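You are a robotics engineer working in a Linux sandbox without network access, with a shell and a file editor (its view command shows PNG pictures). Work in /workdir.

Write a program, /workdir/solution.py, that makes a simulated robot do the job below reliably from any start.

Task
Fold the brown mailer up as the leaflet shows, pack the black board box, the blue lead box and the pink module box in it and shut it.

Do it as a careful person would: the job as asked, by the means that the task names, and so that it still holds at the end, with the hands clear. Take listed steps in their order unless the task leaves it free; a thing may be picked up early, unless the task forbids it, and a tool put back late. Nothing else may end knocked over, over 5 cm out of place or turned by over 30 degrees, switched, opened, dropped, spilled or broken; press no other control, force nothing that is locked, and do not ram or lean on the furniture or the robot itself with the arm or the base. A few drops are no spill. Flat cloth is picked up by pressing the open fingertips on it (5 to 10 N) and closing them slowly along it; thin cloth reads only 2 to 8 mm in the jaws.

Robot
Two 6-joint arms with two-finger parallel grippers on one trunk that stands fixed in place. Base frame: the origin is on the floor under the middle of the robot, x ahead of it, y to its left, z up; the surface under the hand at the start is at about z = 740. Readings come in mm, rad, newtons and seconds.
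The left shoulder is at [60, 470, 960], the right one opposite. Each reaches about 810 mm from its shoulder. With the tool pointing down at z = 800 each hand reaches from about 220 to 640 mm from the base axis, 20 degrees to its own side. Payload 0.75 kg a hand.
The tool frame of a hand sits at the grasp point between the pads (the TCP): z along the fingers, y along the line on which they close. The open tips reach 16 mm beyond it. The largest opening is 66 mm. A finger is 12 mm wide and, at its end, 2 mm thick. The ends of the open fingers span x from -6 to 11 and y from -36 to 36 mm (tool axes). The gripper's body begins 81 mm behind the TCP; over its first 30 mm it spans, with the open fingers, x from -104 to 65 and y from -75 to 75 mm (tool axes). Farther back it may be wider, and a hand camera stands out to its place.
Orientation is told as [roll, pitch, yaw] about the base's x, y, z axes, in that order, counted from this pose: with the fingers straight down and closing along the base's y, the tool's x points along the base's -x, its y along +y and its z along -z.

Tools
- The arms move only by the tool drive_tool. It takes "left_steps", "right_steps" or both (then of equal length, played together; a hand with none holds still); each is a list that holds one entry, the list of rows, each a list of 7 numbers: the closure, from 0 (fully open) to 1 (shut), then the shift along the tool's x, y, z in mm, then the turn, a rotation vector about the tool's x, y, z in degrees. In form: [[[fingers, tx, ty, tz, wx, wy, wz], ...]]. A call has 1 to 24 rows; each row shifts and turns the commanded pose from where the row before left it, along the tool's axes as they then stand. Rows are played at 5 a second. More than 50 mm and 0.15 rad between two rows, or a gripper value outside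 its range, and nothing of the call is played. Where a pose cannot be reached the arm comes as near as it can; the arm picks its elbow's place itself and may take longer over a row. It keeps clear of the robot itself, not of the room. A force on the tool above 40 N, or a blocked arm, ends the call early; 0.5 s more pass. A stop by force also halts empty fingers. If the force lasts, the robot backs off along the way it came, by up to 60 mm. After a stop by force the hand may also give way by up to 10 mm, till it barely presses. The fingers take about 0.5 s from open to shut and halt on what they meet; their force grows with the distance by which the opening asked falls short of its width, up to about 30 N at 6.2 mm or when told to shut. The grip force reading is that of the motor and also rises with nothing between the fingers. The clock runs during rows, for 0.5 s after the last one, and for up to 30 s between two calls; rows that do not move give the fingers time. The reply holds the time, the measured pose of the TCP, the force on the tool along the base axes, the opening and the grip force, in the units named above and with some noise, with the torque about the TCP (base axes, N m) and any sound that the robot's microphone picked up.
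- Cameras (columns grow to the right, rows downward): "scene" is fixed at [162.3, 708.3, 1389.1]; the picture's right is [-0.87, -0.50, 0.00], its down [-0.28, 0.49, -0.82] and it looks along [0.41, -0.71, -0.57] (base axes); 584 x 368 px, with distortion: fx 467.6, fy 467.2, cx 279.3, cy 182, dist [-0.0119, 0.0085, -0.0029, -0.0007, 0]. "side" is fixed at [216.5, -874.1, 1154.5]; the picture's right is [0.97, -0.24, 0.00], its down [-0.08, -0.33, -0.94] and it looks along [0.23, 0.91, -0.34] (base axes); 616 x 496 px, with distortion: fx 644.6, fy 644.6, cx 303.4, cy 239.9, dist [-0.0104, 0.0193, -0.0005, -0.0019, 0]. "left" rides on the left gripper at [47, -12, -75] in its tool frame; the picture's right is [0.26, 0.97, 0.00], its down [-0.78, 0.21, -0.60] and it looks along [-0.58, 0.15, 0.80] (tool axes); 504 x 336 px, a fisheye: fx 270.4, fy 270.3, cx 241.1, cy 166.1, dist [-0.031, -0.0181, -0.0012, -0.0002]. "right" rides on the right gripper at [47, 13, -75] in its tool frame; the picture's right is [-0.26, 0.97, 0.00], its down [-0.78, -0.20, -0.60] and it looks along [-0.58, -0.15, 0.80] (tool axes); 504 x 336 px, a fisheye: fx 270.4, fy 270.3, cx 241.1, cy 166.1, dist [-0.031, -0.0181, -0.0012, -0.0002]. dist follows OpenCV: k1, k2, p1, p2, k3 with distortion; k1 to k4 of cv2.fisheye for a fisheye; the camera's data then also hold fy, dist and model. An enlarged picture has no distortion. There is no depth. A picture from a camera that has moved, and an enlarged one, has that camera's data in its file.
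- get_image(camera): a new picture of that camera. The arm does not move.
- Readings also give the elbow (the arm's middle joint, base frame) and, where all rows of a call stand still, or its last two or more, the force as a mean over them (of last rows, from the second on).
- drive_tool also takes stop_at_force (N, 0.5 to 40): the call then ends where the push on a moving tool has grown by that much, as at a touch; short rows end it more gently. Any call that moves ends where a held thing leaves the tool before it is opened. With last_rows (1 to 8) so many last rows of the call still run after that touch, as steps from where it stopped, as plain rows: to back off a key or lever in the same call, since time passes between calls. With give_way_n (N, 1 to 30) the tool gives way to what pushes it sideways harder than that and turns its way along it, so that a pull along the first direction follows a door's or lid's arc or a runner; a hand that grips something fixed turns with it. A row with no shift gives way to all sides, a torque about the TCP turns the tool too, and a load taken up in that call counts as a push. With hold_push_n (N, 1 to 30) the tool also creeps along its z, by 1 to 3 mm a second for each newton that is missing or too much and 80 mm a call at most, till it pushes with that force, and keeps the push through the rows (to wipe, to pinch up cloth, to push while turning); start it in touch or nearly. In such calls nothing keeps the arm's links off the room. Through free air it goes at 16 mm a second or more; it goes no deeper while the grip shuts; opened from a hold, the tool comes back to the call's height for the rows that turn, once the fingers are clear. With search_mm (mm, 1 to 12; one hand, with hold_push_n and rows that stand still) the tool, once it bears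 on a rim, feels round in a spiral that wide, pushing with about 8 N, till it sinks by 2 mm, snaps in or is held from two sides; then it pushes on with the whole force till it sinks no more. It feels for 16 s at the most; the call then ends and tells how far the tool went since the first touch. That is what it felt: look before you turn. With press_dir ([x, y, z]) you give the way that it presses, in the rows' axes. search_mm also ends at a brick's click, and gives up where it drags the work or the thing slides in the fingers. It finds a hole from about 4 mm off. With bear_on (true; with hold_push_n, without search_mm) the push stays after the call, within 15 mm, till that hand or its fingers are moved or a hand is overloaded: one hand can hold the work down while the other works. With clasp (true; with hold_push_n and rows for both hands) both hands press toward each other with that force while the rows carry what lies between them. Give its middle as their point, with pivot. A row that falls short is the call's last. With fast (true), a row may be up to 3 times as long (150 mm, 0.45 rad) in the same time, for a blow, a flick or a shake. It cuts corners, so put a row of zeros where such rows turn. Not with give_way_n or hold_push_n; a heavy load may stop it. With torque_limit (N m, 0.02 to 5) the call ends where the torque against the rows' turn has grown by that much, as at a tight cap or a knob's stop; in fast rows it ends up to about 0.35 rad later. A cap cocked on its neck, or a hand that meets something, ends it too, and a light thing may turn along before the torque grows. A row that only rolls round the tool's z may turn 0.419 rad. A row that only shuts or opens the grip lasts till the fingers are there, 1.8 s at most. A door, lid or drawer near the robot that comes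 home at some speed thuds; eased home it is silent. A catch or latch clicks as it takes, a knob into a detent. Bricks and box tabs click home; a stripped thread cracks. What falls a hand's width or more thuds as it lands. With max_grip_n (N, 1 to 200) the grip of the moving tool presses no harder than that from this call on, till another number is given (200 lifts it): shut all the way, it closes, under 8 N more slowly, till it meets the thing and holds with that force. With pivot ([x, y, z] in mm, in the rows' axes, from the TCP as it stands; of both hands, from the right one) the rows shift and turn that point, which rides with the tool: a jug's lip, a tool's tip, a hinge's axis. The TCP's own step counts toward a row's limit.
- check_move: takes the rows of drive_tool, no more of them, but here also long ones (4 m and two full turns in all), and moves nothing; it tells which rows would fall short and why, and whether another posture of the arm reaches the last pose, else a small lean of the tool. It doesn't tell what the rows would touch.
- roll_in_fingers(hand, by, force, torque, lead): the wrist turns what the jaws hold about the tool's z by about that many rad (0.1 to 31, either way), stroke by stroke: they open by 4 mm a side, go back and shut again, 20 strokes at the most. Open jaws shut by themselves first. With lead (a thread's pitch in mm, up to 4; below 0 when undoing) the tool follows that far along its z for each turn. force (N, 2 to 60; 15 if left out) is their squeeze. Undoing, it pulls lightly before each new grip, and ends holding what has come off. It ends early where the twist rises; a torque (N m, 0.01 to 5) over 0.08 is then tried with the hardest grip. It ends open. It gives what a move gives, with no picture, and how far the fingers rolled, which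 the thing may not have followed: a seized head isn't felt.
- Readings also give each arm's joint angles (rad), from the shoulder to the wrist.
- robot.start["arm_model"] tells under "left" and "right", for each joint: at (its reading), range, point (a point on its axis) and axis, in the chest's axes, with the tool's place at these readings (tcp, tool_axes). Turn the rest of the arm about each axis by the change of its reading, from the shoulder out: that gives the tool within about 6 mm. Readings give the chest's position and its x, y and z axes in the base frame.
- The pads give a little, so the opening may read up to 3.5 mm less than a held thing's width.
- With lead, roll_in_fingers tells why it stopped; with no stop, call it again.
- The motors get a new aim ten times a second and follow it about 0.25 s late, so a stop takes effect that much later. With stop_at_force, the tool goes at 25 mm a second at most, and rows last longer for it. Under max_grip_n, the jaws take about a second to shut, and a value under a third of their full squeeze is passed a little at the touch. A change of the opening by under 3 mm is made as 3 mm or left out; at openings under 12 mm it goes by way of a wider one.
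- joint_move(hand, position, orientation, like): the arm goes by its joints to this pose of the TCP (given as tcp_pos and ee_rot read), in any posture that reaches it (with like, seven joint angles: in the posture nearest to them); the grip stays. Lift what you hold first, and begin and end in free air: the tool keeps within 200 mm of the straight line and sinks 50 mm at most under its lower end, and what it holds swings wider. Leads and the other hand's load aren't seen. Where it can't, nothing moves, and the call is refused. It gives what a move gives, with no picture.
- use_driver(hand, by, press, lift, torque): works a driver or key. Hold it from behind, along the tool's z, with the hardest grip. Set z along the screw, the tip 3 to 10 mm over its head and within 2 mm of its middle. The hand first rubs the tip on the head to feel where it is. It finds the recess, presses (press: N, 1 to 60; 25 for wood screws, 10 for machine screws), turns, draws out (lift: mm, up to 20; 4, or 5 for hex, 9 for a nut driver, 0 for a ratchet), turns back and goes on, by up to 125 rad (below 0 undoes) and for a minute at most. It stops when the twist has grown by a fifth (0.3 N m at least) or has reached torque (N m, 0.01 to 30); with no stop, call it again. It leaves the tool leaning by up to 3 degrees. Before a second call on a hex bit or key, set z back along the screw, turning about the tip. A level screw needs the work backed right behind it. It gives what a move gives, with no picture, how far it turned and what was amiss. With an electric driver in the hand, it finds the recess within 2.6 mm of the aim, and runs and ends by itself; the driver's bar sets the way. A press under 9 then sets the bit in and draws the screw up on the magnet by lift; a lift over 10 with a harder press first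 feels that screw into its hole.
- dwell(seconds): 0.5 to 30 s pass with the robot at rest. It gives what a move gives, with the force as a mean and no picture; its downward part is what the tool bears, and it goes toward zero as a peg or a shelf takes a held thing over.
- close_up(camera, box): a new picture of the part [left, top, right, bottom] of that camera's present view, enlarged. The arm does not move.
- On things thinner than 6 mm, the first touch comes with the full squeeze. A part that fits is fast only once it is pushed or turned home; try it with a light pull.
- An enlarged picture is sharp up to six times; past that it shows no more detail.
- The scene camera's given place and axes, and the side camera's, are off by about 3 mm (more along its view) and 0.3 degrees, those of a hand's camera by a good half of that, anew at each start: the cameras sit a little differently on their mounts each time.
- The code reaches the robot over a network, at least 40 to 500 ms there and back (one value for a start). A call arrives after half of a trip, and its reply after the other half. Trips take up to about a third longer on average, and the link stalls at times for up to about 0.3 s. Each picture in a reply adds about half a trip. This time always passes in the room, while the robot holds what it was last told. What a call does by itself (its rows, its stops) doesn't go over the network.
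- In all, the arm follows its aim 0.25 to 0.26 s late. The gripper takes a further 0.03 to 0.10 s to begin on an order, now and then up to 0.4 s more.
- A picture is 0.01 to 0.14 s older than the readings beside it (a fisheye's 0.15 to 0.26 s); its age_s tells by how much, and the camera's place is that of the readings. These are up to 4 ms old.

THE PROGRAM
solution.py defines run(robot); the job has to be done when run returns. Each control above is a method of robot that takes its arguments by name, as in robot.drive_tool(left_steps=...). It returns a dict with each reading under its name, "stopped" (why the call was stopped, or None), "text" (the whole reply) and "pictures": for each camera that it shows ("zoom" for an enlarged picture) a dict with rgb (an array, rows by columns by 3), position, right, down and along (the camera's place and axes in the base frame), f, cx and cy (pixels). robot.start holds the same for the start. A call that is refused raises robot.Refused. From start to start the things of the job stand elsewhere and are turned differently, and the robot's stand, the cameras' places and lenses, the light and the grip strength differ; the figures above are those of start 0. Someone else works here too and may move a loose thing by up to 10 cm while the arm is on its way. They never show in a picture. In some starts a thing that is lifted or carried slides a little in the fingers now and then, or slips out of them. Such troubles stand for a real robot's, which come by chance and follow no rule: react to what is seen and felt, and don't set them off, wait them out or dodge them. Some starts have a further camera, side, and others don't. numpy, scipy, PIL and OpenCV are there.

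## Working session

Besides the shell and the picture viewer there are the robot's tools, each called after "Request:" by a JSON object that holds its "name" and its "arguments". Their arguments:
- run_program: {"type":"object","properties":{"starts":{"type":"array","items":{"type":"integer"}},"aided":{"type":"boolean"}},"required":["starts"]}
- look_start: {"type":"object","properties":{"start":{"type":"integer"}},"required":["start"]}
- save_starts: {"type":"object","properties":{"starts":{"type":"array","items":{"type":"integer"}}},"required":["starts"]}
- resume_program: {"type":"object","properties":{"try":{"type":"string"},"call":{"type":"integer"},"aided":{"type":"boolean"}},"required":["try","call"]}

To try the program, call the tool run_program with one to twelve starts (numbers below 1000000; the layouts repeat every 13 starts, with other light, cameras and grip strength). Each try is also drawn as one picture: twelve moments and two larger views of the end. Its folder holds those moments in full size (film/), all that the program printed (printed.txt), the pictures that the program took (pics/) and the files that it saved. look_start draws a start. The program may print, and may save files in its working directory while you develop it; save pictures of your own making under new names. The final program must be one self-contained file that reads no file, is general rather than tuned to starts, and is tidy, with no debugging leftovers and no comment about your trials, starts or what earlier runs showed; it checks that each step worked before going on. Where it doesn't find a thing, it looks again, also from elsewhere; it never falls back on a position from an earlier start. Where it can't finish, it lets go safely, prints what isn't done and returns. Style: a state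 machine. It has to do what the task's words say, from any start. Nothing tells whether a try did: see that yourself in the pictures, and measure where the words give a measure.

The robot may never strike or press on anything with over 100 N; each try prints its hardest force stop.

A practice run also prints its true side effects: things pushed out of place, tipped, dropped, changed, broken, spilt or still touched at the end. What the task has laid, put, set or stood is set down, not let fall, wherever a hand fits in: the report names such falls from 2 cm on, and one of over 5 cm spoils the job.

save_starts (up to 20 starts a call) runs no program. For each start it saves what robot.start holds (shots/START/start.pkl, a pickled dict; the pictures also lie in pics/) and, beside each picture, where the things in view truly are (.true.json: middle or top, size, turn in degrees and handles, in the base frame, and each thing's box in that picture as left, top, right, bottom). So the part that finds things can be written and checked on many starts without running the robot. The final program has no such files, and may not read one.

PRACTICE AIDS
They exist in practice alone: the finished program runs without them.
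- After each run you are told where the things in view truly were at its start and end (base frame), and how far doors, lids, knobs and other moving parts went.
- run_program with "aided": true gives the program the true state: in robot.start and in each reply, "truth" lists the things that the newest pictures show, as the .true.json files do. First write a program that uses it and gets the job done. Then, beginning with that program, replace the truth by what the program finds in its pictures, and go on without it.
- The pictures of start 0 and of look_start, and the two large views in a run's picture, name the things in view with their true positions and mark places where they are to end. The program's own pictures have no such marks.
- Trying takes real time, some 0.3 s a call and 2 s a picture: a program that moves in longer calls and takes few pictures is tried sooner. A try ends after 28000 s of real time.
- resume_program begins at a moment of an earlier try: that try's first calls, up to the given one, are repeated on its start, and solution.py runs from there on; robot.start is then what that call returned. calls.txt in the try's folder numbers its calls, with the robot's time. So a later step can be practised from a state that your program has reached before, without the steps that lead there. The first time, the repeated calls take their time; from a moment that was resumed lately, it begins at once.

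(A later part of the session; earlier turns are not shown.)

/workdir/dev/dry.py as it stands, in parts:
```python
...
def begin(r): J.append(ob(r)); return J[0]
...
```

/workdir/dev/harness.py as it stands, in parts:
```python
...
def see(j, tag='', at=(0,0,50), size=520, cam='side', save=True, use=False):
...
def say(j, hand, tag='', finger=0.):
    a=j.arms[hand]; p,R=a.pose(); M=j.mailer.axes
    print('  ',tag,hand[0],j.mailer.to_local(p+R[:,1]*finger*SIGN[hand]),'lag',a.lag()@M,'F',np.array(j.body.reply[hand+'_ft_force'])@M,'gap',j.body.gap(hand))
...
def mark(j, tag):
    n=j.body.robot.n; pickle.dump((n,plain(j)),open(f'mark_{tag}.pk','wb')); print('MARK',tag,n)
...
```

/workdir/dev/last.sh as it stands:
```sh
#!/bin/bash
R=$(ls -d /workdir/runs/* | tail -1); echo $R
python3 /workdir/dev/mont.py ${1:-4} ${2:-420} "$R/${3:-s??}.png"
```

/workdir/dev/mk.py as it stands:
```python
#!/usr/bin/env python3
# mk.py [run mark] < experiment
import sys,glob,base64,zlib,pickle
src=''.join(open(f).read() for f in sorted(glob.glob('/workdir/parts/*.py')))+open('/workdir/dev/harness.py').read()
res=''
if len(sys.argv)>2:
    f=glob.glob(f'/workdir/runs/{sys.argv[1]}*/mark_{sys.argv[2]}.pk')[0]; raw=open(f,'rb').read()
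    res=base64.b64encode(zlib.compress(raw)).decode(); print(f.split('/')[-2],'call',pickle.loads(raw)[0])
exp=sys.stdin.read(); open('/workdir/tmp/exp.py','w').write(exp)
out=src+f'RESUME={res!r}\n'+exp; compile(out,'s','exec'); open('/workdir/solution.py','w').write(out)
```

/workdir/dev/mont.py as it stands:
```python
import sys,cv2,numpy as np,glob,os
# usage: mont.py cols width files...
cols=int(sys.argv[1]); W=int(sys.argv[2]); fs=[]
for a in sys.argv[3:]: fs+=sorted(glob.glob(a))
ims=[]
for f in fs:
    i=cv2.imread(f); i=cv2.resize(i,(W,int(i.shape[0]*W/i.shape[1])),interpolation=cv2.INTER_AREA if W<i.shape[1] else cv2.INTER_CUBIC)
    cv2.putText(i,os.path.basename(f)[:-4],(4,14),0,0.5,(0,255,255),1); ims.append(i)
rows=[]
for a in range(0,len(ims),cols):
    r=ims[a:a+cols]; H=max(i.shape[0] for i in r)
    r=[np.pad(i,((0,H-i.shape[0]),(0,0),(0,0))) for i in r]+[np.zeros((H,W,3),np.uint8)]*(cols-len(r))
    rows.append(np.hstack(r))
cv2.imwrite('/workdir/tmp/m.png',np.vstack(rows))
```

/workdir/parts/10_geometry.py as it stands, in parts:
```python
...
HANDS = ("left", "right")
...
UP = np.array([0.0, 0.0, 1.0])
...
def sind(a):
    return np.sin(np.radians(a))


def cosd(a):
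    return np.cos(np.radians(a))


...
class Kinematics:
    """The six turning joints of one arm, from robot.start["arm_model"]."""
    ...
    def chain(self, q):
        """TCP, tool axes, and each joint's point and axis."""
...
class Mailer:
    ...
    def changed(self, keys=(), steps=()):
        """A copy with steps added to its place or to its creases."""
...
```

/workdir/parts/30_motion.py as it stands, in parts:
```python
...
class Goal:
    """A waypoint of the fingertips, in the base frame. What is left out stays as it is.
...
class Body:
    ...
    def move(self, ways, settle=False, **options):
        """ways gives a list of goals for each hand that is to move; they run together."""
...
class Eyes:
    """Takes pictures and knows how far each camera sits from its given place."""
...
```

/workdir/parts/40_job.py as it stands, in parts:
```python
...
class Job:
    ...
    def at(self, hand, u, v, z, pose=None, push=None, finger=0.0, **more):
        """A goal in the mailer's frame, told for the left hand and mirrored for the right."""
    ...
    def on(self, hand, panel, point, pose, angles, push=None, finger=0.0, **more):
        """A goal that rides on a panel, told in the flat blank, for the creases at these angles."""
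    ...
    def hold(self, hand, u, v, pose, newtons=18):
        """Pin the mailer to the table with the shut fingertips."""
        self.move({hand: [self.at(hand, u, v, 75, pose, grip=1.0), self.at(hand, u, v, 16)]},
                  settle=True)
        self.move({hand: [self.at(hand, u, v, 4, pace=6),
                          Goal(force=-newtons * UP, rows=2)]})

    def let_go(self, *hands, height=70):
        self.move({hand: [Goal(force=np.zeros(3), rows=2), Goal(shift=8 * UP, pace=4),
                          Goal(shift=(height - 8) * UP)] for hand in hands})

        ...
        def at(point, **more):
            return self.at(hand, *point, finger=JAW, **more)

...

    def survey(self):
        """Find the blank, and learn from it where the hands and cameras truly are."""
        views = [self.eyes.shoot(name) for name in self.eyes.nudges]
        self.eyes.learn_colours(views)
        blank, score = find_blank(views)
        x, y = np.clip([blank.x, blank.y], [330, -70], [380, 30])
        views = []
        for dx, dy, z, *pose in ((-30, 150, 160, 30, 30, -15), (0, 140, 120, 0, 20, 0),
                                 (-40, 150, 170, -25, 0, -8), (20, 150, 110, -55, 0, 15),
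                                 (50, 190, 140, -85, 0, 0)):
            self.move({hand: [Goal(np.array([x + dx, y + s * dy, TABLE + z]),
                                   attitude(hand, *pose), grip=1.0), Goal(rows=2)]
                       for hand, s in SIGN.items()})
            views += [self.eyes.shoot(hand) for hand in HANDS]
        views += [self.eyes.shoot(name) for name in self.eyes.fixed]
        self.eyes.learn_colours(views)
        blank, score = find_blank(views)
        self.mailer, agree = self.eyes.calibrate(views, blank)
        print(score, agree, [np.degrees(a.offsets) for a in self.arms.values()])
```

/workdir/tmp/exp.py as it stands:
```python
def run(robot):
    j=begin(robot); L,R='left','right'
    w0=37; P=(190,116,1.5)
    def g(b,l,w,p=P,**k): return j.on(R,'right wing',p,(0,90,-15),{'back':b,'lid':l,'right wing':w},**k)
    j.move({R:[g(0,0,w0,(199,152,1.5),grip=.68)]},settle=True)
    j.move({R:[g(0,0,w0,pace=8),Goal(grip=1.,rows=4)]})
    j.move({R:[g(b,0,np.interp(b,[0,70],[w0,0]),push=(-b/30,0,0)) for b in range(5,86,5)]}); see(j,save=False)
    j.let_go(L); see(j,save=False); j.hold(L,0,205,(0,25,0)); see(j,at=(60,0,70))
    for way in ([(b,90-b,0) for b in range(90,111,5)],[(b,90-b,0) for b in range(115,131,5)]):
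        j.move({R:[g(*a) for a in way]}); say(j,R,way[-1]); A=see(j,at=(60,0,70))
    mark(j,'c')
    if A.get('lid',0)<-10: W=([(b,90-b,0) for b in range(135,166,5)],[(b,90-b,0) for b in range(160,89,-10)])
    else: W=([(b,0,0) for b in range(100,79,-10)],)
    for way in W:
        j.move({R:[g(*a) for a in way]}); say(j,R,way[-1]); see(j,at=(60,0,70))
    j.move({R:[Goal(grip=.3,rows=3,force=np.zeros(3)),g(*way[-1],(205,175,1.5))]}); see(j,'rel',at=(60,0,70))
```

```bash
cd /workdir; python3 - <<'E'
p='parts/40_job.py'; s=open(p).read()
s=s.replace('''    def survey(self):''','''    def slide(self, x, y, heading, v=195):
        """Draw the mailer over the table with a fingertip of each hand on a side flap."""
        pose, start = (0, 20), self.mailer
        self.move({hand: [self.at(hand, 0, v, 75, pose, grip=1.0), self.at(hand, 0, v, 14)]
                   for hand in HANDS}, settle=True)
        self.move({hand: [self.at(hand, 0, v, 4, pace=5), Goal(force=-5 * UP, rows=2)]
                   for hand in HANDS})
        ways = {hand: [] for hand in HANDS}
        for part in np.linspace(0, 1, 7)[1:]:
            steps = part * np.array([x - start.x, y - start.y, heading - start.heading])
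            self.mailer = start.changed(Eyes.PLACE, steps)
            for hand in HANDS:
                ways[hand].append(self.at(hand, 0, v, 4, pose, pace=10))
        self.move(ways)
        self.let_go(*HANDS)

    def survey(self):''')
open(p,'w').write(s)
E
cat > tmp/e.py <<'E'
def run(robot):
    j=begin(robot); L,R='left','right'
    j.let_go(L); j.hold(L,-42,90,(-90,0,35))
    w0=40; P=(190,116,1.5)
    def g(b,w,p=P,**k): return j.on(R,'right wing',p,(0,90,-15),{'back':b,'lid':0,'right wing':w},**k)
    j.move({R:[g(0,w0,(199,152,1.5),grip=.68)]},settle=True)
    j.move({R:[g(0,w0,pace=8),Goal(grip=1.,rows=4)]})
    j.move({R:[g(b,np.interp(b,[0,70],[w0,0])) for b in range(5,106,5)]}); see(j,at=(60,0,70),cam='scene')
    j.move({R:[g(b,np.interp(b,[70,100],[-22,0])) for b in range(100,69,-5)]}); see(j,save=False,cam='scene')
    j.move({R:[g(b,np.interp(b,[50,70],[0,-22])) for b in range(65,49,-5)]+[Goal(grip=.3,rows=3),g(50,0,(205,180,1.5))]}); 
    j.let_go(L); j.move({R:[j.at(R,60,250,130,(0,30,0))],L:[j.at(L,-20,200,100,(0,20,0))]}); see(j,'rel',at=(60,0,70),use=True)
    j.slide(365,-15,0); see(j,'slid',use=True,save=False); mark(j,'d')
    j.hold(L,0,205,(0,25,0))
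    def p(a,r=46,**k): return j.at(R,56.5+r*cosd(a)+4*sind(a),82,1.5+r*sind(a)-4*cosd(a),(np.interp(a,[70,160],[-45,-20]),np.interp(a,[60,100,160],[55,40,15]),0),**k)
    j.move({R:[j.at(R,130,190,70,(-45,55,0),grip=1.),j.at(R,125,150,35),p(38,48)]},settle=True); see(j,at=(60,0,70))
    for a0,a1 in((44,70),(74,110),(114,162)):
        j.move({R:[p(a) for a in range(a0,a1+1,4)]}); say(j,R,a1); see(j,at=(30,0,70)); see(j,save=False,cam='scene')
    j.move({R:[p(a) for a in range(156,70,-8)]+[j.at(R,130,190,70)]}); see(j,'rel',at=(30,0,70)); see(j,save=False,cam='scene'); j.let_go(L); mark(j,'e')
E
python3 dev/mk.py 020 b < tmp/e.py; python3 dev/dry.py
```

```text
020_start5 call 50
let_go:677 low 34 hands 189 q5 27 jump 5 plate 60 {'l': array([ 52.,  26., 108.,  42.,  34.,  81.])}
hold:673 low 36 hands 206 q5 21 jump 2 plate 47 {'l': array([  52.,   32.,  119.,   90.,   21., -130.])}
run:7 low 27 hands 289 q5 74 jump 1 plate 303 {'r': array([ 20.,  64.,  55.,  55.,  74., -13.])}
let_go:677 low 36 hands 306 q5 21 jump 9 plate 47 {'l': array([ 52.,  21., 119.,  61.,  23., -99.])}
DRY FAIL Trouble('the place [ 490. -165.  775.] is out of reach') [('run', 15), ('move', 551), ('plan', 510)]
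```

```bash
cd /workdir; python3 - <<'E'
exec(open('parts/10_geometry.py').read())
import pickle
np.set_printoptions(precision=1,suppress=True)
K=Kinematics(pickle.load(open('shots/5/start.pkl','rb')),'right'); p,R,P,A=K.chain(K.home); print(P,p,np.linalg.norm(np.diff(P,axis=0),axis=1),np.linalg.norm(p-P[4]))
E
sed -i 's/\[-45,-20\]/[-32,-20]/; s/(-45,55,0)/(-32,55,0)/; s/j.at(R,130,190,70/j.at(R,115,190,70/g; s/j.at(R,125,150,35)/j.at(R,112,150,25)/; s/j.slide(365/j.slide(358/' tmp/e.py;  python3 dev/mk.py 020 b < tmp/e.py; python3 dev/dry.py | tail -n +5
```

```text
[[  60.  -470.   911.9]
 [  60.  -470.   960. ]
 [ 149.7 -390.6 1241.4]
 [ 296.7 -260.6 1203. ]
 [ 370.2 -195.5 1183.8]
 [ 368.6 -197.  1079.1]] [ 367.2 -198.3  984.1] [ 48.1 305.8 200.  100.  104.7] 199.74215879478217
020_start5 call 50
run:15 low 38 hands 306 q5 42 jump 12 plate 131 {'r': array([ 24.,  60.,  64.,  57.,  77., -33.])}
dry ok
```

Request:
{"name": "resume_program", "arguments": {"try": "020_start5", "call": 50, "aided": true}}

```text
start 5: the program ran to its end; ended at 150 s after 49 calls; force stops 0; side effects: none; picture: runs/022_start5/film.png
truly, at the start (base frame, mm): brown mailer middle [322.0, 14.0, 741.0], turned -84.0 degrees; black board box middle [491.0, -435.0, 749.0], turned 21.0 degrees; brown mailer inside top [326.0, 15.0, 743.0], turned -84.0 degrees; blue lead box middle [567.0, 263.0, 750.0], turned -77.0 degrees; pink module box middle [413.0, -306.0, 757.0], turned 126.0 degrees; brown mailer back wall middle [407.0, 23.0, 741.0], turned to -0.0 degrees (shut 90.0, open 0.0); brown mailer left outer wall middle [308.0, 146.0, 741.0], turned to -0.0 degrees (shut 90.0, open 0.0); brown mailer left back ear middle [393.0, 147.0, 741.0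], turned to 0.0 degrees (shut 90.0, open 0.0); brown mailer right inner wall middle [342.0, -181.0, 741.0], turned to 0.0 degrees (shut 90.0, open 0.0); brown mailer right wall top middle [339.0, -150.0, 741.0], turned to 0.0 degrees (shut 90.0, open 0.0); brown mailer front wall middle [237.0, 6.0, 741.0], turned to 0.0 degrees (shut 90.0, open 0.0); brown mailer left wall top middle [305.0, 178.0, 741.0], turned to 0.0 degrees (shut 90.0, open 0.0); brown mailer right outer wall middle [335.0, -118.0, 741.0], turned to -0.0 degrees (shut 90.0, open 0.0); brown mailer left front ear middle [225.0, 130.0, 741.0], turned to -0.0 degrees (shut 90.0, open 0.0); brown mailer lid middle [490.0, 32.0, 741.0], turned to -0.0 degrees (shut 90.0, open 0.0); brown mailer right back ear middle [418.0, -101.0, 741.0], turned to 0.0 degrees (shut 90.0, open 0.0)
truly, at the end (base frame, mm): brown mailer middle [337.0, -16.0, 742.0], turned -94.0 degrees; black board box middle [491.0, -435.0, 749.0], turned 21.0 degrees; brown mailer inside top [341.0, -16.0, 743.0], turned -94.0 degrees; blue lead box middle [567.0, 263.0, 750.0], turned -77.0 degrees; pink module box middle [413.0, -306.0, 757.0], turned 126.0 degrees; brown mailer right lid wing middle [482.0, -134.0, 804.0], turned to -44.2 degrees (shut 90.0, open 0.0); brown mailer left inner wall middle [351.0, 180.0, 741.0], turned to 0.2 degrees (shut 90.0, open 0.0); brown mailer left wall top middle [349.0, 148.0, 742.0], turned to -0.2 degrees (shut 90.0, open 0.0); brown mailer left outer wall middle [347.0, 116.0, 742.0], turned to 0.0 degrees (shut 90.0, open 0.0); brown mailer right back ear middle [397.0, -141.0, 770.0], turned to 34.1 degrees (shut 90.0, open 0.0); brown mailer left back ear middle [423.0, 103.0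, 760.0], turned to 0.4 degrees (shut 90.0, open 0.0); brown mailer left front ear middle [262.0, 115.0, 742.0], turned to 1.3 degrees (shut 90.0, open 0.0); brown mailer right inner wall middle [323.0, -212.0, 744.0], turned to 1.2 degrees (shut 90.0, open 0.0); brown mailer right wall top middle [325.0, -180.0, 742.0], turned to 1.2 degrees (shut 90.0, open 0.0); brown mailer left lid wing middle [488.0, 87.0, 816.0], turned to 0.2 degrees (shut 90.0, open 0.0); brown mailer right outer wall middle [328.0, -148.0, 742.0], turned to 0.5 degrees (shut 90.0, open 0.0)
truly, parts that move: brown mailer back wall turns from 90 (shut) to 0 (open) degrees: -0 at the start, -0 to 75.2 on the way, 75 at the end; brown mailer left outer wall turns from 90 (shut) to 0 (open) degrees: -0 at the start, -0.3 to 2.5 on the way, 0 at the end; brown mailer left back ear turns from 90 (shut) to 0 (open) degrees: 0 at the start, -2 to 0.4 on the way, 0.4 at the end; brown mailer right inner wall turns from 90 (shut) to 0 (open) degrees: 0 at the start, 0 to 1.2 on the way, 1.2 at the end; brown mailer right wall top turns from 90 (shut) to 0 (open) degrees: 0 at the start, -0.1 to 1.2 on the way, 1.2 at the end; brown mailer front wall turns from 90 (shut) to 0 (open) degrees: 0 at the start, 0 to 0.9 on the way, 0.9 at the end; brown mailer left wall top turns from 90 (shut) to 0 (open) degrees: 0 at the start, -0.4 to 6 on the way, -0.2 at the end; brown mailer right outer wall turns from 90 (shut) to 0 (open) degrees: -0 at the start, -1.7 to 0.5 on the way, 0.5 at the end
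T 0  (324.0, -25.0, 742.0, -1.0, 1) front=1 LBE=-1 LFE=1 LO=1 lid=9 RW=-2
T   (327.0, -23.0, 744.0, 0.0, 2) back=63 front=1 LBE=-1 LFE=2 LO=2 lid=7 RW=-24
T 1 rel (329.0, -24.0, 742.0, 1.0, 0) LBE=-1 LFE=1 LO=1 RW=-4
T  slid (353.0, -16.0, 742.0, 1.0, 0) LBE=-1 LFE=1
MARK d 77
T 2  (357.0, -13.0, 760.0, 1.0, 7) back=54 LBE=-1 LFE=1 LI=2 LO=2 LR=3 RBE=2 RW=-46
   70 r [ 81.4 -84.   42.6] lag [ 4.  -2.  -0.1] F [ 6.4  2.  -2.9] gap 0.0
T 3  (356.0, -13.0, 763.0, 1.0, 8) back=66 LBE=-1 LFE=1 LI=3 LO=2 LR=3 RBE=15 RW=-45
T   (356.0, -13.0, 763.0, 1.0, 8) back=66 LBE=-1 LFE=1 LI=3 LO=2 LR=3 RBE=15 RW=-45
   110 r [ 60.  -92.9  47.4] lag [ 15.5 -10.9   1.3] F [ 6.7 -1.9 -0.6] gap 0.0
T 4  (346.0, -13.0, 767.0, -1.0, 10) back=75 LBE=-2 LFE=1 LI=3 LO=2 LR=4 RBE=36 RW=-48
T   (346.0, -13.0, 767.0, -1.0, 10) back=75 LBE=-2 LFE=1 LI=3 LO=2 LR=4 RBE=36 RW=-48
   162 r [  48.6 -106.6   26.7] lag [ 34.6 -24.6   7.2] F [  2.1 -13.8   8.8] gap 0.0
T 5  (339.0, -13.0, 764.0, -3.0, 9) back=75 LBE=-2 LFE=1 LO=2 LR=6 RBE=68 RO=-2 RW=-70
T   (339.0, -13.0, 764.0, -3.0, 9) back=75 LBE=-2 LFE=1 LO=2 LR=6 RBE=68 RO=-2 RW=-70
T 6 rel (335.0, -15.0, 742.0, -4.0, 0) LFE=1 RBE=34 RI=1 RR=1 RW=-44
T   (335.0, -15.0, 742.0, -4.0, 0) LFE=1 RBE=34 RI=1 RR=1 RW=-44
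MARK e 99
```

```bash
cd /workdir; dev/last.sh 4 440
```

```text
/workdir/runs/022_start5
```

View /workdir/tmp/m.png

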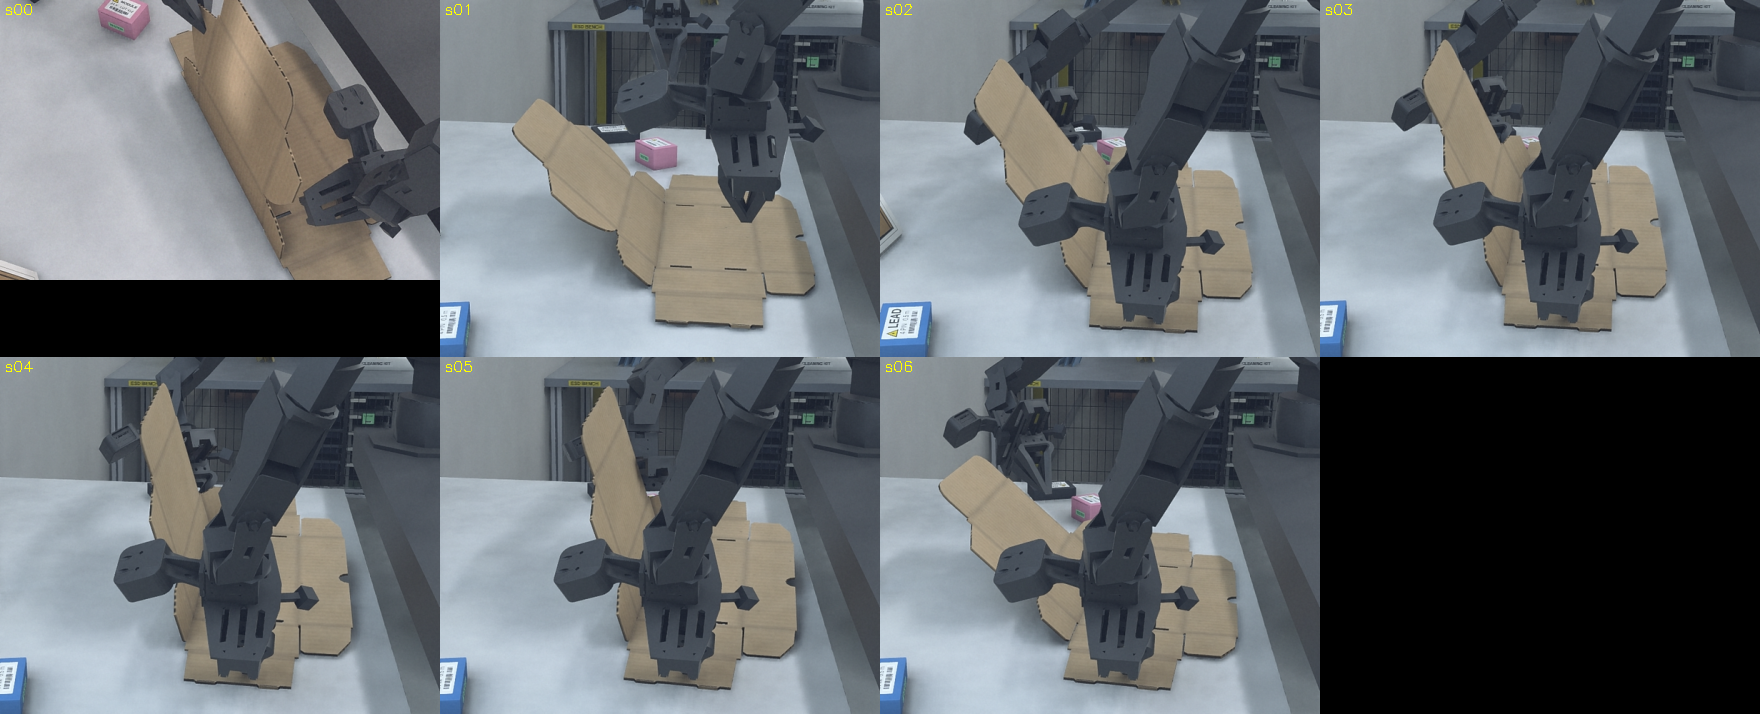

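```bash
cd /workdir && wc parts/*.py dev/*.py dev/*.sh && cat parts/10_geometry.py
```

```text
  226  1074  8528 parts/10_geometry.py
  212  1263  9823 parts/20_vision.py
  195  1051  8860 parts/30_motion.py
  101   629  5256 parts/40_job.py
   87   285  4518 dev/base0.py
   64   156  3676 dev/blank.py
   38   209  2556 dev/dry.py
   57   289  3595 dev/harness.py
   32    78  1466 dev/kin.py
  128   441  7243 dev/lib1.py
   10    27   607 dev/mk.py
   14    49   685 dev/mont.py
    3    14   124 dev/last.sh
 1167  5565 56937 total
import cv2
import numpy as np
from scipy.optimize import least_squares
from scipy.spatial.transform import Rotation

HANDS = ("left", "right")
SIGN = {"left": 1, "right": -1}
TABLE = 740.0
UP = np.array([0.0, 0.0, 1.0])
DOWNWARD = np.diag([-1.0, 1.0, -1.0])


# ---------------------------------------------------------------- geometry

def unit(v):
    v = np.asarray(v, float)
    return v / (np.linalg.norm(v, axis=-1, keepdims=True) + 1e-12)


def sind(a):
    return np.sin(np.radians(a))


def cosd(a):
    return np.cos(np.radians(a))


def wrap(a, period=360.0):
    return (a + period / 2) % period - period / 2


def from_rotvec(v):
    t = np.linalg.norm(v)
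    if t < 1e-12:
        return np.eye(3)
    x, y, z = np.asarray(v) / t
    k = np.array([[0, -z, y], [z, 0, -x], [-y, x, 0]])
    return np.eye(3) + np.sin(t) * k + (1 - np.cos(t)) * k @ k


def to_rotvec(m):
    return Rotation.from_matrix(m).as_rotvec()


def turn(axis, degrees):
    return from_rotvec(unit(axis) * np.radians(degrees))


def attitude(hand, yaw=0.0, lean=0.0, pitch=0.0):
    """Tool axes, told for the left hand and mirrored for the right. From pointing down, pitch
    swings the fingers ahead, lean swings them inward, and yaw turns all that about the vertical."""
    s = SIGN[hand]
    return turn(UP, s * yaw) @ turn([-s, 0, 0], lean) @ turn([0, -1, 0], pitch) @ DOWNWARD


class Kinematics:
    """The six turning joints of one arm, from robot.start["arm_model"]."""

    JOINTS = [0, 1, 3, 4, 5, 6]

    def __init__(self, start, hand):
        model = start["arm_model"][hand]
        chest = np.array([0.0, 0.0, round(start["chest position"][2])])
        self.home = np.array(model["at"])[self.JOINTS]
        self.limits = np.array(model["range"])[self.JOINTS]
        self.points = np.array(model["point"])[self.JOINTS] + chest
        self.axes = unit(np.array(model["axis"])[self.JOINTS])
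        self.tcp = np.array(model["tcp"]) + chest
        self.tool = Rotation.from_matrix(np.array(model["tool_axes"]).T).as_matrix()

    def chain(self, q):
        """TCP, tool axes, and each joint's point and axis."""
        rot, shift, points, axes = np.eye(3), np.zeros(3), [], []
        for point, axis, angle in zip(self.points, self.axes, q - self.home):
            points.append(rot @ point + shift)
            axes.append(rot @ axis)
            step = from_rotvec(axis * angle)
            shift = shift + rot @ (point - step @ point)
            rot = rot @ step
        return rot @ self.tcp + shift, rot @ self.tool, np.array(points), np.array(axes)

    def forward(self, q):
        return self.chain(q)[:2]

    def inverse(self, p, rot, q):
        """The joint angles nearest to q for a pose, and the miss in mm."""
        q = np.array(q, float)
        for _ in range(40):
            here, axes_now, points, axes = self.chain(q)
            miss = np.r_[p - here, 200 * to_rotvec(rot @ axes_now.T)]
            if np.abs(miss).max() < 0.02:
                break
            jac = np.vstack([np.cross(axes, here - points).T, 200 * axes.T])
            step = np.linalg.solve(jac.T @ jac + 4 * np.eye(6), jac.T @ miss)
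            step *= min(1.0, 0.4 / (np.abs(step).max() + 1e-12))
            q = np.clip(q + step, self.limits[:, 0] + 0.03, self.limits[:, 1] - 0.03)
        return q, float(np.linalg.norm(miss))


# ---------------------------------------------------------------- the mailer
# Its frame lies on the table under the middle of the floor panel: u toward the
# lid, v to the left, z up. Panels are given as they lie in the flat blank.

CARD = 3.0
WALL_U, WALL_V, WALL_H = 56.5, 103.2, 58.0
EAR_V, RIM_V, INNER_V, EDGE_V = 100.0, 161.4, 168.0, 225.0
LID_U, TUCK_U, WING_V = 114.5, 224.5, 91.5


def mirrored(half):
    return half + [(u, -v) for u, v in half[::-1] if v]


def make_panels():
    """name: (parent, a point of the crease, its axis, outline)."""
    panels = {
        "floor": (None, None, None, mirrored([(-WALL_U, WALL_V), (WALL_U, WALL_V)])),
        "front": ("floor", (-WALL_U, 0), (0, 1), mirrored(
            [(-104, 0), (-107, 7.4), (-114.5, 10.5), (-114.5, 100.5), (-WALL_U, 100.5)])),
        "back": ("floor", (WALL_U, 0), (0, -1), mirrored([(WALL_U, 100.5), (LID_U, 100.5)])),
        "lid": ("back", (LID_U, 0), (0, -1), mirrored([(LID_U, 93), (225.5, 93)])),
        "tuck": ("lid", (TUCK_U, 0), (0, -1), mirrored(
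            [(TUCK_U, 88.5), (255, 88.5), (263, 87), (270.5, 82), (275.5, 75), (277, 66)])),
    }
    ear = [(59.5, EAR_V), (59.5, 149), (64, 153), (97, 153), (111, 128), (112.5, EAR_V)]
    wing = [(116, WING_V), (116, 95), (122, 108), (132, 120), (146, 132), (162, 141),
            (201, 141), (218.5, WING_V)]
    for side, s in SIGN.items():
        for name, parent, crease, outline in (
                ("front ear", "front", EAR_V, [(-u, v) for u, v in ear]),
                ("back ear", "back", EAR_V, ear),
                ("wing", "lid", WING_V, wing),
                ("outer", "floor", WALL_V,
                 [(-57.5, WALL_V), (-57.5, RIM_V + 1), (57.5, RIM_V + 1), (57.5, WALL_V)]),
                ("rim", side + " outer", RIM_V,
                 [(-54, RIM_V), (-54, INNER_V), (54, INNER_V), (54, RIM_V)]),
                ("inner", side + " rim", INNER_V,
                 [(-54, INNER_V), (-51.5, EDGE_V), (-40, EDGE_V), (-38, 228), (-21, 228),
                  (-19, EDGE_V), (19, EDGE_V), (21, 228), (38, 228), (40, EDGE_V),
                  (51.5, EDGE_V), (54, INNER_V)])):
            panels[f"{side} {name}"] = (
                parent, (0, s * crease), (s, 0), [(u, s * v) for u, v in outline])
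    return panels


PANELS = make_panels()
CREASES = [name for name in PANELS if name != "floor"]


def border_samples(outline, step=5.0):
    """Points along an outline and the outward normals there."""
    poly = np.array(outline, float)
    nxt = np.roll(poly, -1, 0)
    sense = np.sign((poly[:, 0] * nxt[:, 1] - poly[:, 1] * nxt[:, 0]).sum())
    points, normals = [], []
    for a, b in zip(poly, nxt):
        length = np.linalg.norm(b - a)
        if length < 8:
            continue
        t = (b - a) / length
        n = max(1, int((length - 3) // step))
        for d in (np.arange(n) + 0.5) / n * (length - 3) + 1.5:
            points.append([*(a + t * d), CARD / 2])
            normals.append([sense * t[1], -sense * t[0], 0])
    return np.array(points), np.array(normals)


def dense_outline(outline, step=12.0):
    poly = np.array(outline, float)
    pieces = [np.linspace(a, b, int(np.linalg.norm(b - a) // step) + 1, endpoint=False)
              for a, b in zip(poly, np.roll(poly, -1, 0))]
    flat = np.vstack(pieces)
    return np.c_[flat, np.full(len(flat), CARD / 2)]


BORDERS = {name: border_samples(panel[3]) for name, panel in PANELS.items()}
OUTLINES = {name: dense_outline(panel[3]) for name, panel in PANELS.items()}


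class Mailer:
    """Where the mailer lies and how far each crease is folded, in mm and degrees."""

    def __init__(self, x, y, heading, angles=None, z=TABLE):
        self.x, self.y, self.z, self.heading = x, y, z, heading
        self.angles = dict(angles or dict.fromkeys(CREASES, 0.0))

    @property
    def origin(self):
        return np.array([self.x, self.y, self.z])

    @property
    def axes(self):
        return turn(UP, self.heading)

    def to_base(self, p):
        return self.origin + np.asarray(p, float) @ self.axes.T

    def to_local(self, p):
        return (np.asarray(p, float) - self.origin) @ self.axes

    def changed(self, keys=(), steps=()):
        """A copy with steps added to its place or to its creases."""
        other = Mailer(self.x, self.y, self.heading, self.angles, self.z)
        for key, step in zip(keys, steps):
            if key in other.angles:
                other.angles[key] += step
            else:
                setattr(other, key, getattr(other, key) + step)
        return other

    def supposing(self, angles):
        other = self.changed()
        other.angles.update(angles)
        return other

    def frames(self):
        """For each panel the rotation and shift that take blank points to the base frame."""
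        frames = {"floor": (self.axes, self.origin)}
        for name in CREASES:
            parent, point, axis, _ = PANELS[name]
            rot, shift = frames[parent]
            fold = turn([*axis, 0], self.angles[name])
            point = np.array([*point, CARD / 2])
            frames[name] = (rot @ fold, shift + rot @ (point - fold @ point))
        return frames
```

```bash
cd /workdir && cat parts/30_motion.py parts/40_job.py
```

```text
# ---------------------------------------------------------------- arms

TIP = 16.0      # from the TCP to the fingertips
JAW = 33.0      # from the TCP to one open finger


class Trouble(Exception):
    """A step did not go as meant."""


class Goal:
    """A waypoint of the fingertips, in the base frame. What is left out stays as it is.

    finger picks a point beside the middle, force is what the tips are to push with,
    pace is the mm per row and rows the least number of rows."""

    def __init__(self, point=None, axes=None, shift=(0, 0, 0), grip=None, force=None,
                 finger=0.0, pace=30.0, rows=1):
        self.point, self.axes, self.shift, self.finger = point, axes, shift, finger
        self.grip, self.force, self.pace, self.rows = grip, force, pace, rows


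class Arm:
    """One soft arm: its joints as read, as aimed at, and the pose that is commanded."""

    STIFFNESS = np.array([43.0, 265.0, 227.0, 10.0, 37.0, 10.4])    # N m per rad
    DEAD_BAND = np.radians([0.1, 0.08, 0.1, 0.25, 0.2, 0.5])

    def __init__(self, start, hand):
        self.kin = Kinematics(start, hand)
        self.q = self.kin.home
        self.offsets, self.sense, self.grip = np.zeros(6), np.zeros(6), 0.0
        self.let_be()

    def let_be(self):
        """Take the place where the arm stands as its aim and command."""
        self.aim, self.command = self.q, self.kin.forward(self.q)
        self.force, self.trim = np.zeros(3), np.zeros(6)

    def pose(self, q=None):
        """The true fingertip point and tool axes."""
        tcp, axes = self.kin.forward((self.q if q is None else q) + self.offsets)
        return tcp + TIP * axes[:, 2], axes

    def lag(self):
        return self.pose()[0] - self.pose(self.aim)[0]

    def solve(self, tip, axes, q):
        q, miss = self.kin.inverse(tip - TIP * axes[:, 2], axes, q + self.offsets)
        return q - self.offsets, miss

    def plan(self, goals):
        """Joint angles, grip and force, row by row."""
        (tip, axes), q, grip, force = self.pose(self.aim), self.aim, self.grip, self.force
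        steps = []
        for goal in goals:
            start = tip + goal.finger * axes[:, 1]
            way = (start if goal.point is None else goal.point) + goal.shift - start
            swing = np.zeros(3) if goal.axes is None else to_rotvec(axes.T @ goal.axes)
            gain = np.zeros(3) if goal.force is None else goal.force - force
            grip = grip if goal.grip is None else goal.grip
            count = int(np.ceil(max(goal.rows, np.linalg.norm(way) / goal.pace,
                                    np.linalg.norm(swing) / 0.105)))
            for part in np.arange(1, count + 1) / count:
                now = axes @ from_rotvec(swing * part)
                tip = start + way * part - goal.finger * now[:, 1]
                q, miss = self.solve(tip, now, q)
                steps.append((q, grip, force + gain * part))
            if miss > 6:
                raise Trouble(f"the place {np.round(tip)} is out of reach")
            axes, force = now, force + gain
        return steps

    def lead(self, q, force):
        """How far the joints must be commanded ahead to beat friction and to push."""
        tcp, axes, points, joints = self.kin.chain(q + self.offsets)
        torque = np.cross(joints, tcp + TIP * axes[:, 2] - points) @ force / 1000
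        shoulder = np.interp(np.hypot(*(tcp - points[1])[:2]), [330, 600], [0.5, 1.3])
        friction = np.where(self.sense > 0, [0.3, 0.45, 0.35, 0.2, 0.15, 0.2],
                            [0.3, shoulder, 0.4, 0.2, 0.15, 0.2])
        return torque / self.STIFFNESS + np.radians(friction) * self.sense + self.trim

    def row(self, q, grip, force):
        self.sense = np.clip(self.sense + (q - self.aim) / np.radians(0.1), -1, 1)
        self.aim, self.grip, self.force = q, grip, force
        (tcp, axes), (new_tcp, new_axes) = self.command, self.kin.forward(q + self.lead(q, force))
        shift, swing = axes.T @ (new_tcp - tcp), to_rotvec(axes.T @ new_axes)
        scale = 1 / max(1, np.linalg.norm(shift) / 49.5, np.linalg.norm(swing) / 0.149)
        self.command = (tcp + axes @ shift * scale, axes @ from_rotvec(swing * scale))
        return [float(grip), *(shift * scale).tolist(), *np.degrees(swing * scale).tolist()]

    def correct(self):
        """Lead on the joints that stick short of their aim."""
        miss = self.aim - self.q
        off = np.abs(miss) > self.DEAD_BAND
        onward = np.sign(miss) == np.sign(self.sense)
        self.trim = np.where(off, (self.trim + 0.8 * miss) * onward, self.trim)
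        self.sense = np.where(off, np.sign(miss), self.sense)
        return [(self.aim, self.grip, self.force)]


class Body:
    """Both arms, moved along waypoints."""

    def __init__(self, robot):
        self.robot, self.reply = robot, robot.start
        self.arms = {hand: Arm(robot.start, hand) for hand in HANDS}

    def move(self, ways, settle=False, **options):
        """ways gives a list of goals for each hand that is to move; they run together."""
        plans = {hand: self.arms[hand].plan(goals) for hand, goals in ways.items()}
        for hand in ways:
            self.arms[hand].trim = np.zeros(6)
        self.play(plans, **options)
        for _ in range(3 if settle else 0):
            lagging = [hand for hand in ways if np.linalg.norm(self.arms[hand].lag()) > 1.2]
            if lagging:
                self.play({hand: self.arms[hand].correct() for hand in lagging})

    def play(self, plans, **options):
        length = max(map(len, plans.values()))
        for first in range(0, length, 24):
            indices = range(first, min(first + 24, length))
            steps = {hand + "_steps": [[self.arms[hand].row(*plan[min(i, len(plan) - 1)])
                                        for i in indices]] for hand, plan in plans.items()}
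            self.reply = self.robot.drive_tool(**steps, **options)
            for hand, arm in self.arms.items():
                arm.q = np.array(self.reply[hand + "_joint angles"])[Kinematics.JOINTS]
            if self.reply["stopped"]:
                for hand in plans:
                    self.arms[hand].let_be()
                raise Trouble(f"the arm was stopped: {self.reply['stopped']}")

    def gap(self, hand):
        return self.reply[hand + "_finger_gap"]


# ---------------------------------------------------------------- cameras

class Eyes:
    """Takes pictures and knows how far each camera sits from its given place."""

    PLACE = ("x", "y", "heading")

    def __init__(self, robot, arms):
        self.robot, self.arms = robot, arms
        self.fixed = [name for name in ("scene", "side") if name in robot.start["pictures"]]
        self.nudges = {name: np.zeros(6) for name in [*HANDS, *self.fixed]}
        self.white = {}

    def shoot(self, name):
        view = dict(self.robot.get_image(camera=name)["pictures"][name], name=name)
        if name in HANDS:
            view["q"] = self.arms[name].q
        return view

    def learn_colours(self, views):
        for name in {view["name"] for view in views}:
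            found = [table_colour(view) for view in views if view["name"] == name]
            found = [colour for colour in found if colour is not None]
            self.white[name] = np.median(found, 0) if found else np.full(3, 180.0)
        for view in views:
            view["colours"] = balanced(view, self.white[view["name"]])

    def placed(self, view):
        """A picture with its camera's true place."""
        cam = nudged_camera(view, self.nudges[view["name"]])
        if view["name"] not in HANDS:
            return cam
        arm = self.arms[view["name"]]
        tcp, axes = arm.kin.forward(view["q"])
        true_tcp, true_axes = arm.kin.forward(view["q"] + arm.offsets)
        rot = true_axes @ axes.T
        return moved_camera(cam, rot, true_tcp - rot @ tcp)

    def look(self, *names):
        views = [self.shoot(name) for name in names]
        return [self.placed(dict(view, colours=balanced(view, self.white[view["name"]])))
                for view in views]

    def calibrate(self, views, mailer):
        """Fit the blank's place, the joints' offsets and the cameras' mounts to the pictures."""
        def model(x):
            blocks = x[3:].reshape(-1, 6)
            for hand, block in zip(HANDS, blocks):
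                self.arms[hand].offsets = np.radians(block)
            self.nudges = dict(zip(self.nudges, blocks[2:]))
            return [self.placed(view) for view in views], mailer.changed(self.PLACE, x)

        spreads = ([15, 15, 4] + [1.5, 0.5, 0.6, 3, 0.7, 3] * 2 + ([1.7] * 3 + [0.18] * 3) * 2
                   + [3, 3, 6, 0.3, 0.3, 0.3] * len(self.fixed))
        x, _, agree = fit_contours(model, spreads, [40, 40, 30, 20, 12, 6, 4, 3])
        return model(x)[1], agree


# ---------------------------------------------------------------- the job

class Job:
    def __init__(self, robot):
        self.body = Body(robot)
        self.arms, self.move = self.body.arms, self.body.move
        self.eyes = Eyes(robot, self.arms)
        self.mailer = None

    def at(self, hand, u, v, z, pose=None, push=None, finger=0.0, **more):
        """A goal in the mailer's frame, told for the left hand and mirrored for the right."""
        s, m = SIGN[hand], self.mailer
        if pose is not None:
            more["axes"] = m.axes @ attitude(hand, *pose)
        if push is not None:
            more["force"] = m.axes @ (np.array(push, float) * [1, s, 1])
        return Goal(m.to_base([u, s * v, z]), finger=s * finger, **more)

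    def on(self, hand, panel, point, pose, angles, push=None, finger=0.0, **more):
        """A goal that rides on a panel, told in the flat blank, for the creases at these angles."""
        s = SIGN[hand]
        rot, shift = self.mailer.supposing(angles).frames()[panel]
        if pose is not None:
            more["axes"] = rot @ attitude(hand, *pose)
        if push is not None:
            more["force"] = rot @ (np.array(push, float) * [1, s, 1])
        return Goal(rot @ (np.array(point, float) * [1, s, 1]) + shift, finger=s * finger, **more)

    def place_of(self, hand, finger=0.0):
        """Where the fingertips are, in the terms of at()."""
        tip, axes = self.arms[hand].pose()
        return self.mailer.to_local(tip + SIGN[hand] * finger * axes[:, 1]) * [1, SIGN[hand], 1]

    def hold(self, hand, u, v, pose, newtons=18):
        """Pin the mailer to the table with the shut fingertips."""
        self.move({hand: [self.at(hand, u, v, 75, pose, grip=1.0), self.at(hand, u, v, 16)]},
                  settle=True)
        self.move({hand: [self.at(hand, u, v, 4, pace=6),
                          Goal(force=-newtons * UP, rows=2)]})

    def let_go(self, *hands, height=70):
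        self.move({hand: [Goal(force=np.zeros(3), rows=2), Goal(shift=8 * UP, pace=4),
                          Goal(shift=(height - 8) * UP)] for hand in hands})

    def lift_edge(self, hand, panel, u, v, yaw, lean, angle, newtons=4.0):
        """Push one open finger against a flat flap's edge and carry that edge round its crease."""
        inward = np.array([sind(yaw), -cosd(yaw), 0])
        edge, before = np.array([u, v, 0.0]), np.array([u, v, 0.0]) - 9 * inward

        def at(point, **more):
            return self.at(hand, *point, finger=JAW, **more)

        self.move({hand: [at(before + 70 * UP, pose=(yaw, lean), grip=0.0),
                          at(before + 14 * UP)]}, settle=True)
        self.move({hand: [at(before, pace=5, push=(0, 0, -2))]})
        level = min(self.place_of(hand, JAW)[2], 4.0)
        way = [at(edge + (level - 1) * UP, push=newtons * inward, rows=4),
               at(edge + (level + 1) * UP, rows=8)]
        for a in [2, 3, 4, 6, 8, 10, 13, *range(16, angle + 1, 4)]:
            axes = self.mailer.axes @ attitude(hand, yaw, lean - 0.2 * a)
            way.append(self.on(hand, panel, edge + level * cosd(a) * UP, None, {panel: a},
                               push=newtons * inward, finger=JAW, axes=axes))
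        self.move({hand: way})

    def slide(self, x, y, heading, v=195):
        """Draw the mailer over the table with a fingertip of each hand on a side flap."""
        pose, start = (0, 20), self.mailer
        self.move({hand: [self.at(hand, 0, v, 75, pose, grip=1.0), self.at(hand, 0, v, 14)]
                   for hand in HANDS}, settle=True)
        self.move({hand: [self.at(hand, 0, v, 4, pace=5), Goal(force=-5 * UP, rows=2)]
                   for hand in HANDS})
        ways = {hand: [] for hand in HANDS}
        for part in np.linspace(0, 1, 7)[1:]:
            steps = part * np.array([x - start.x, y - start.y, heading - start.heading])
            self.mailer = start.changed(Eyes.PLACE, steps)
            for hand in HANDS:
                ways[hand].append(self.at(hand, 0, v, 4, pose, pace=10))
        self.move(ways)
        self.let_go(*HANDS)

    def survey(self):
        """Find the blank, and learn from it where the hands and cameras truly are."""
        views = [self.eyes.shoot(name) for name in self.eyes.nudges]
        self.eyes.learn_colours(views)
        blank, score = find_blank(views)
        x, y = np.clip([blank.x, blank.y], [330, -70], [380, 30])
        views = []
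        for dx, dy, z, *pose in ((-30, 150, 160, 30, 30, -15), (0, 140, 120, 0, 20, 0),
                                 (-40, 150, 170, -25, 0, -8), (20, 150, 110, -55, 0, 15),
                                 (50, 190, 140, -85, 0, 0)):
            self.move({hand: [Goal(np.array([x + dx, y + s * dy, TABLE + z]),
                                   attitude(hand, *pose), grip=1.0), Goal(rows=2)]
                       for hand, s in SIGN.items()})
            views += [self.eyes.shoot(hand) for hand in HANDS]
        views += [self.eyes.shoot(name) for name in self.eyes.fixed]
        self.eyes.learn_colours(views)
        blank, score = find_blank(views)
        self.mailer, agree = self.eyes.calibrate(views, blank)
        print(score, agree, [np.degrees(a.offsets) for a in self.arms.values()])
```

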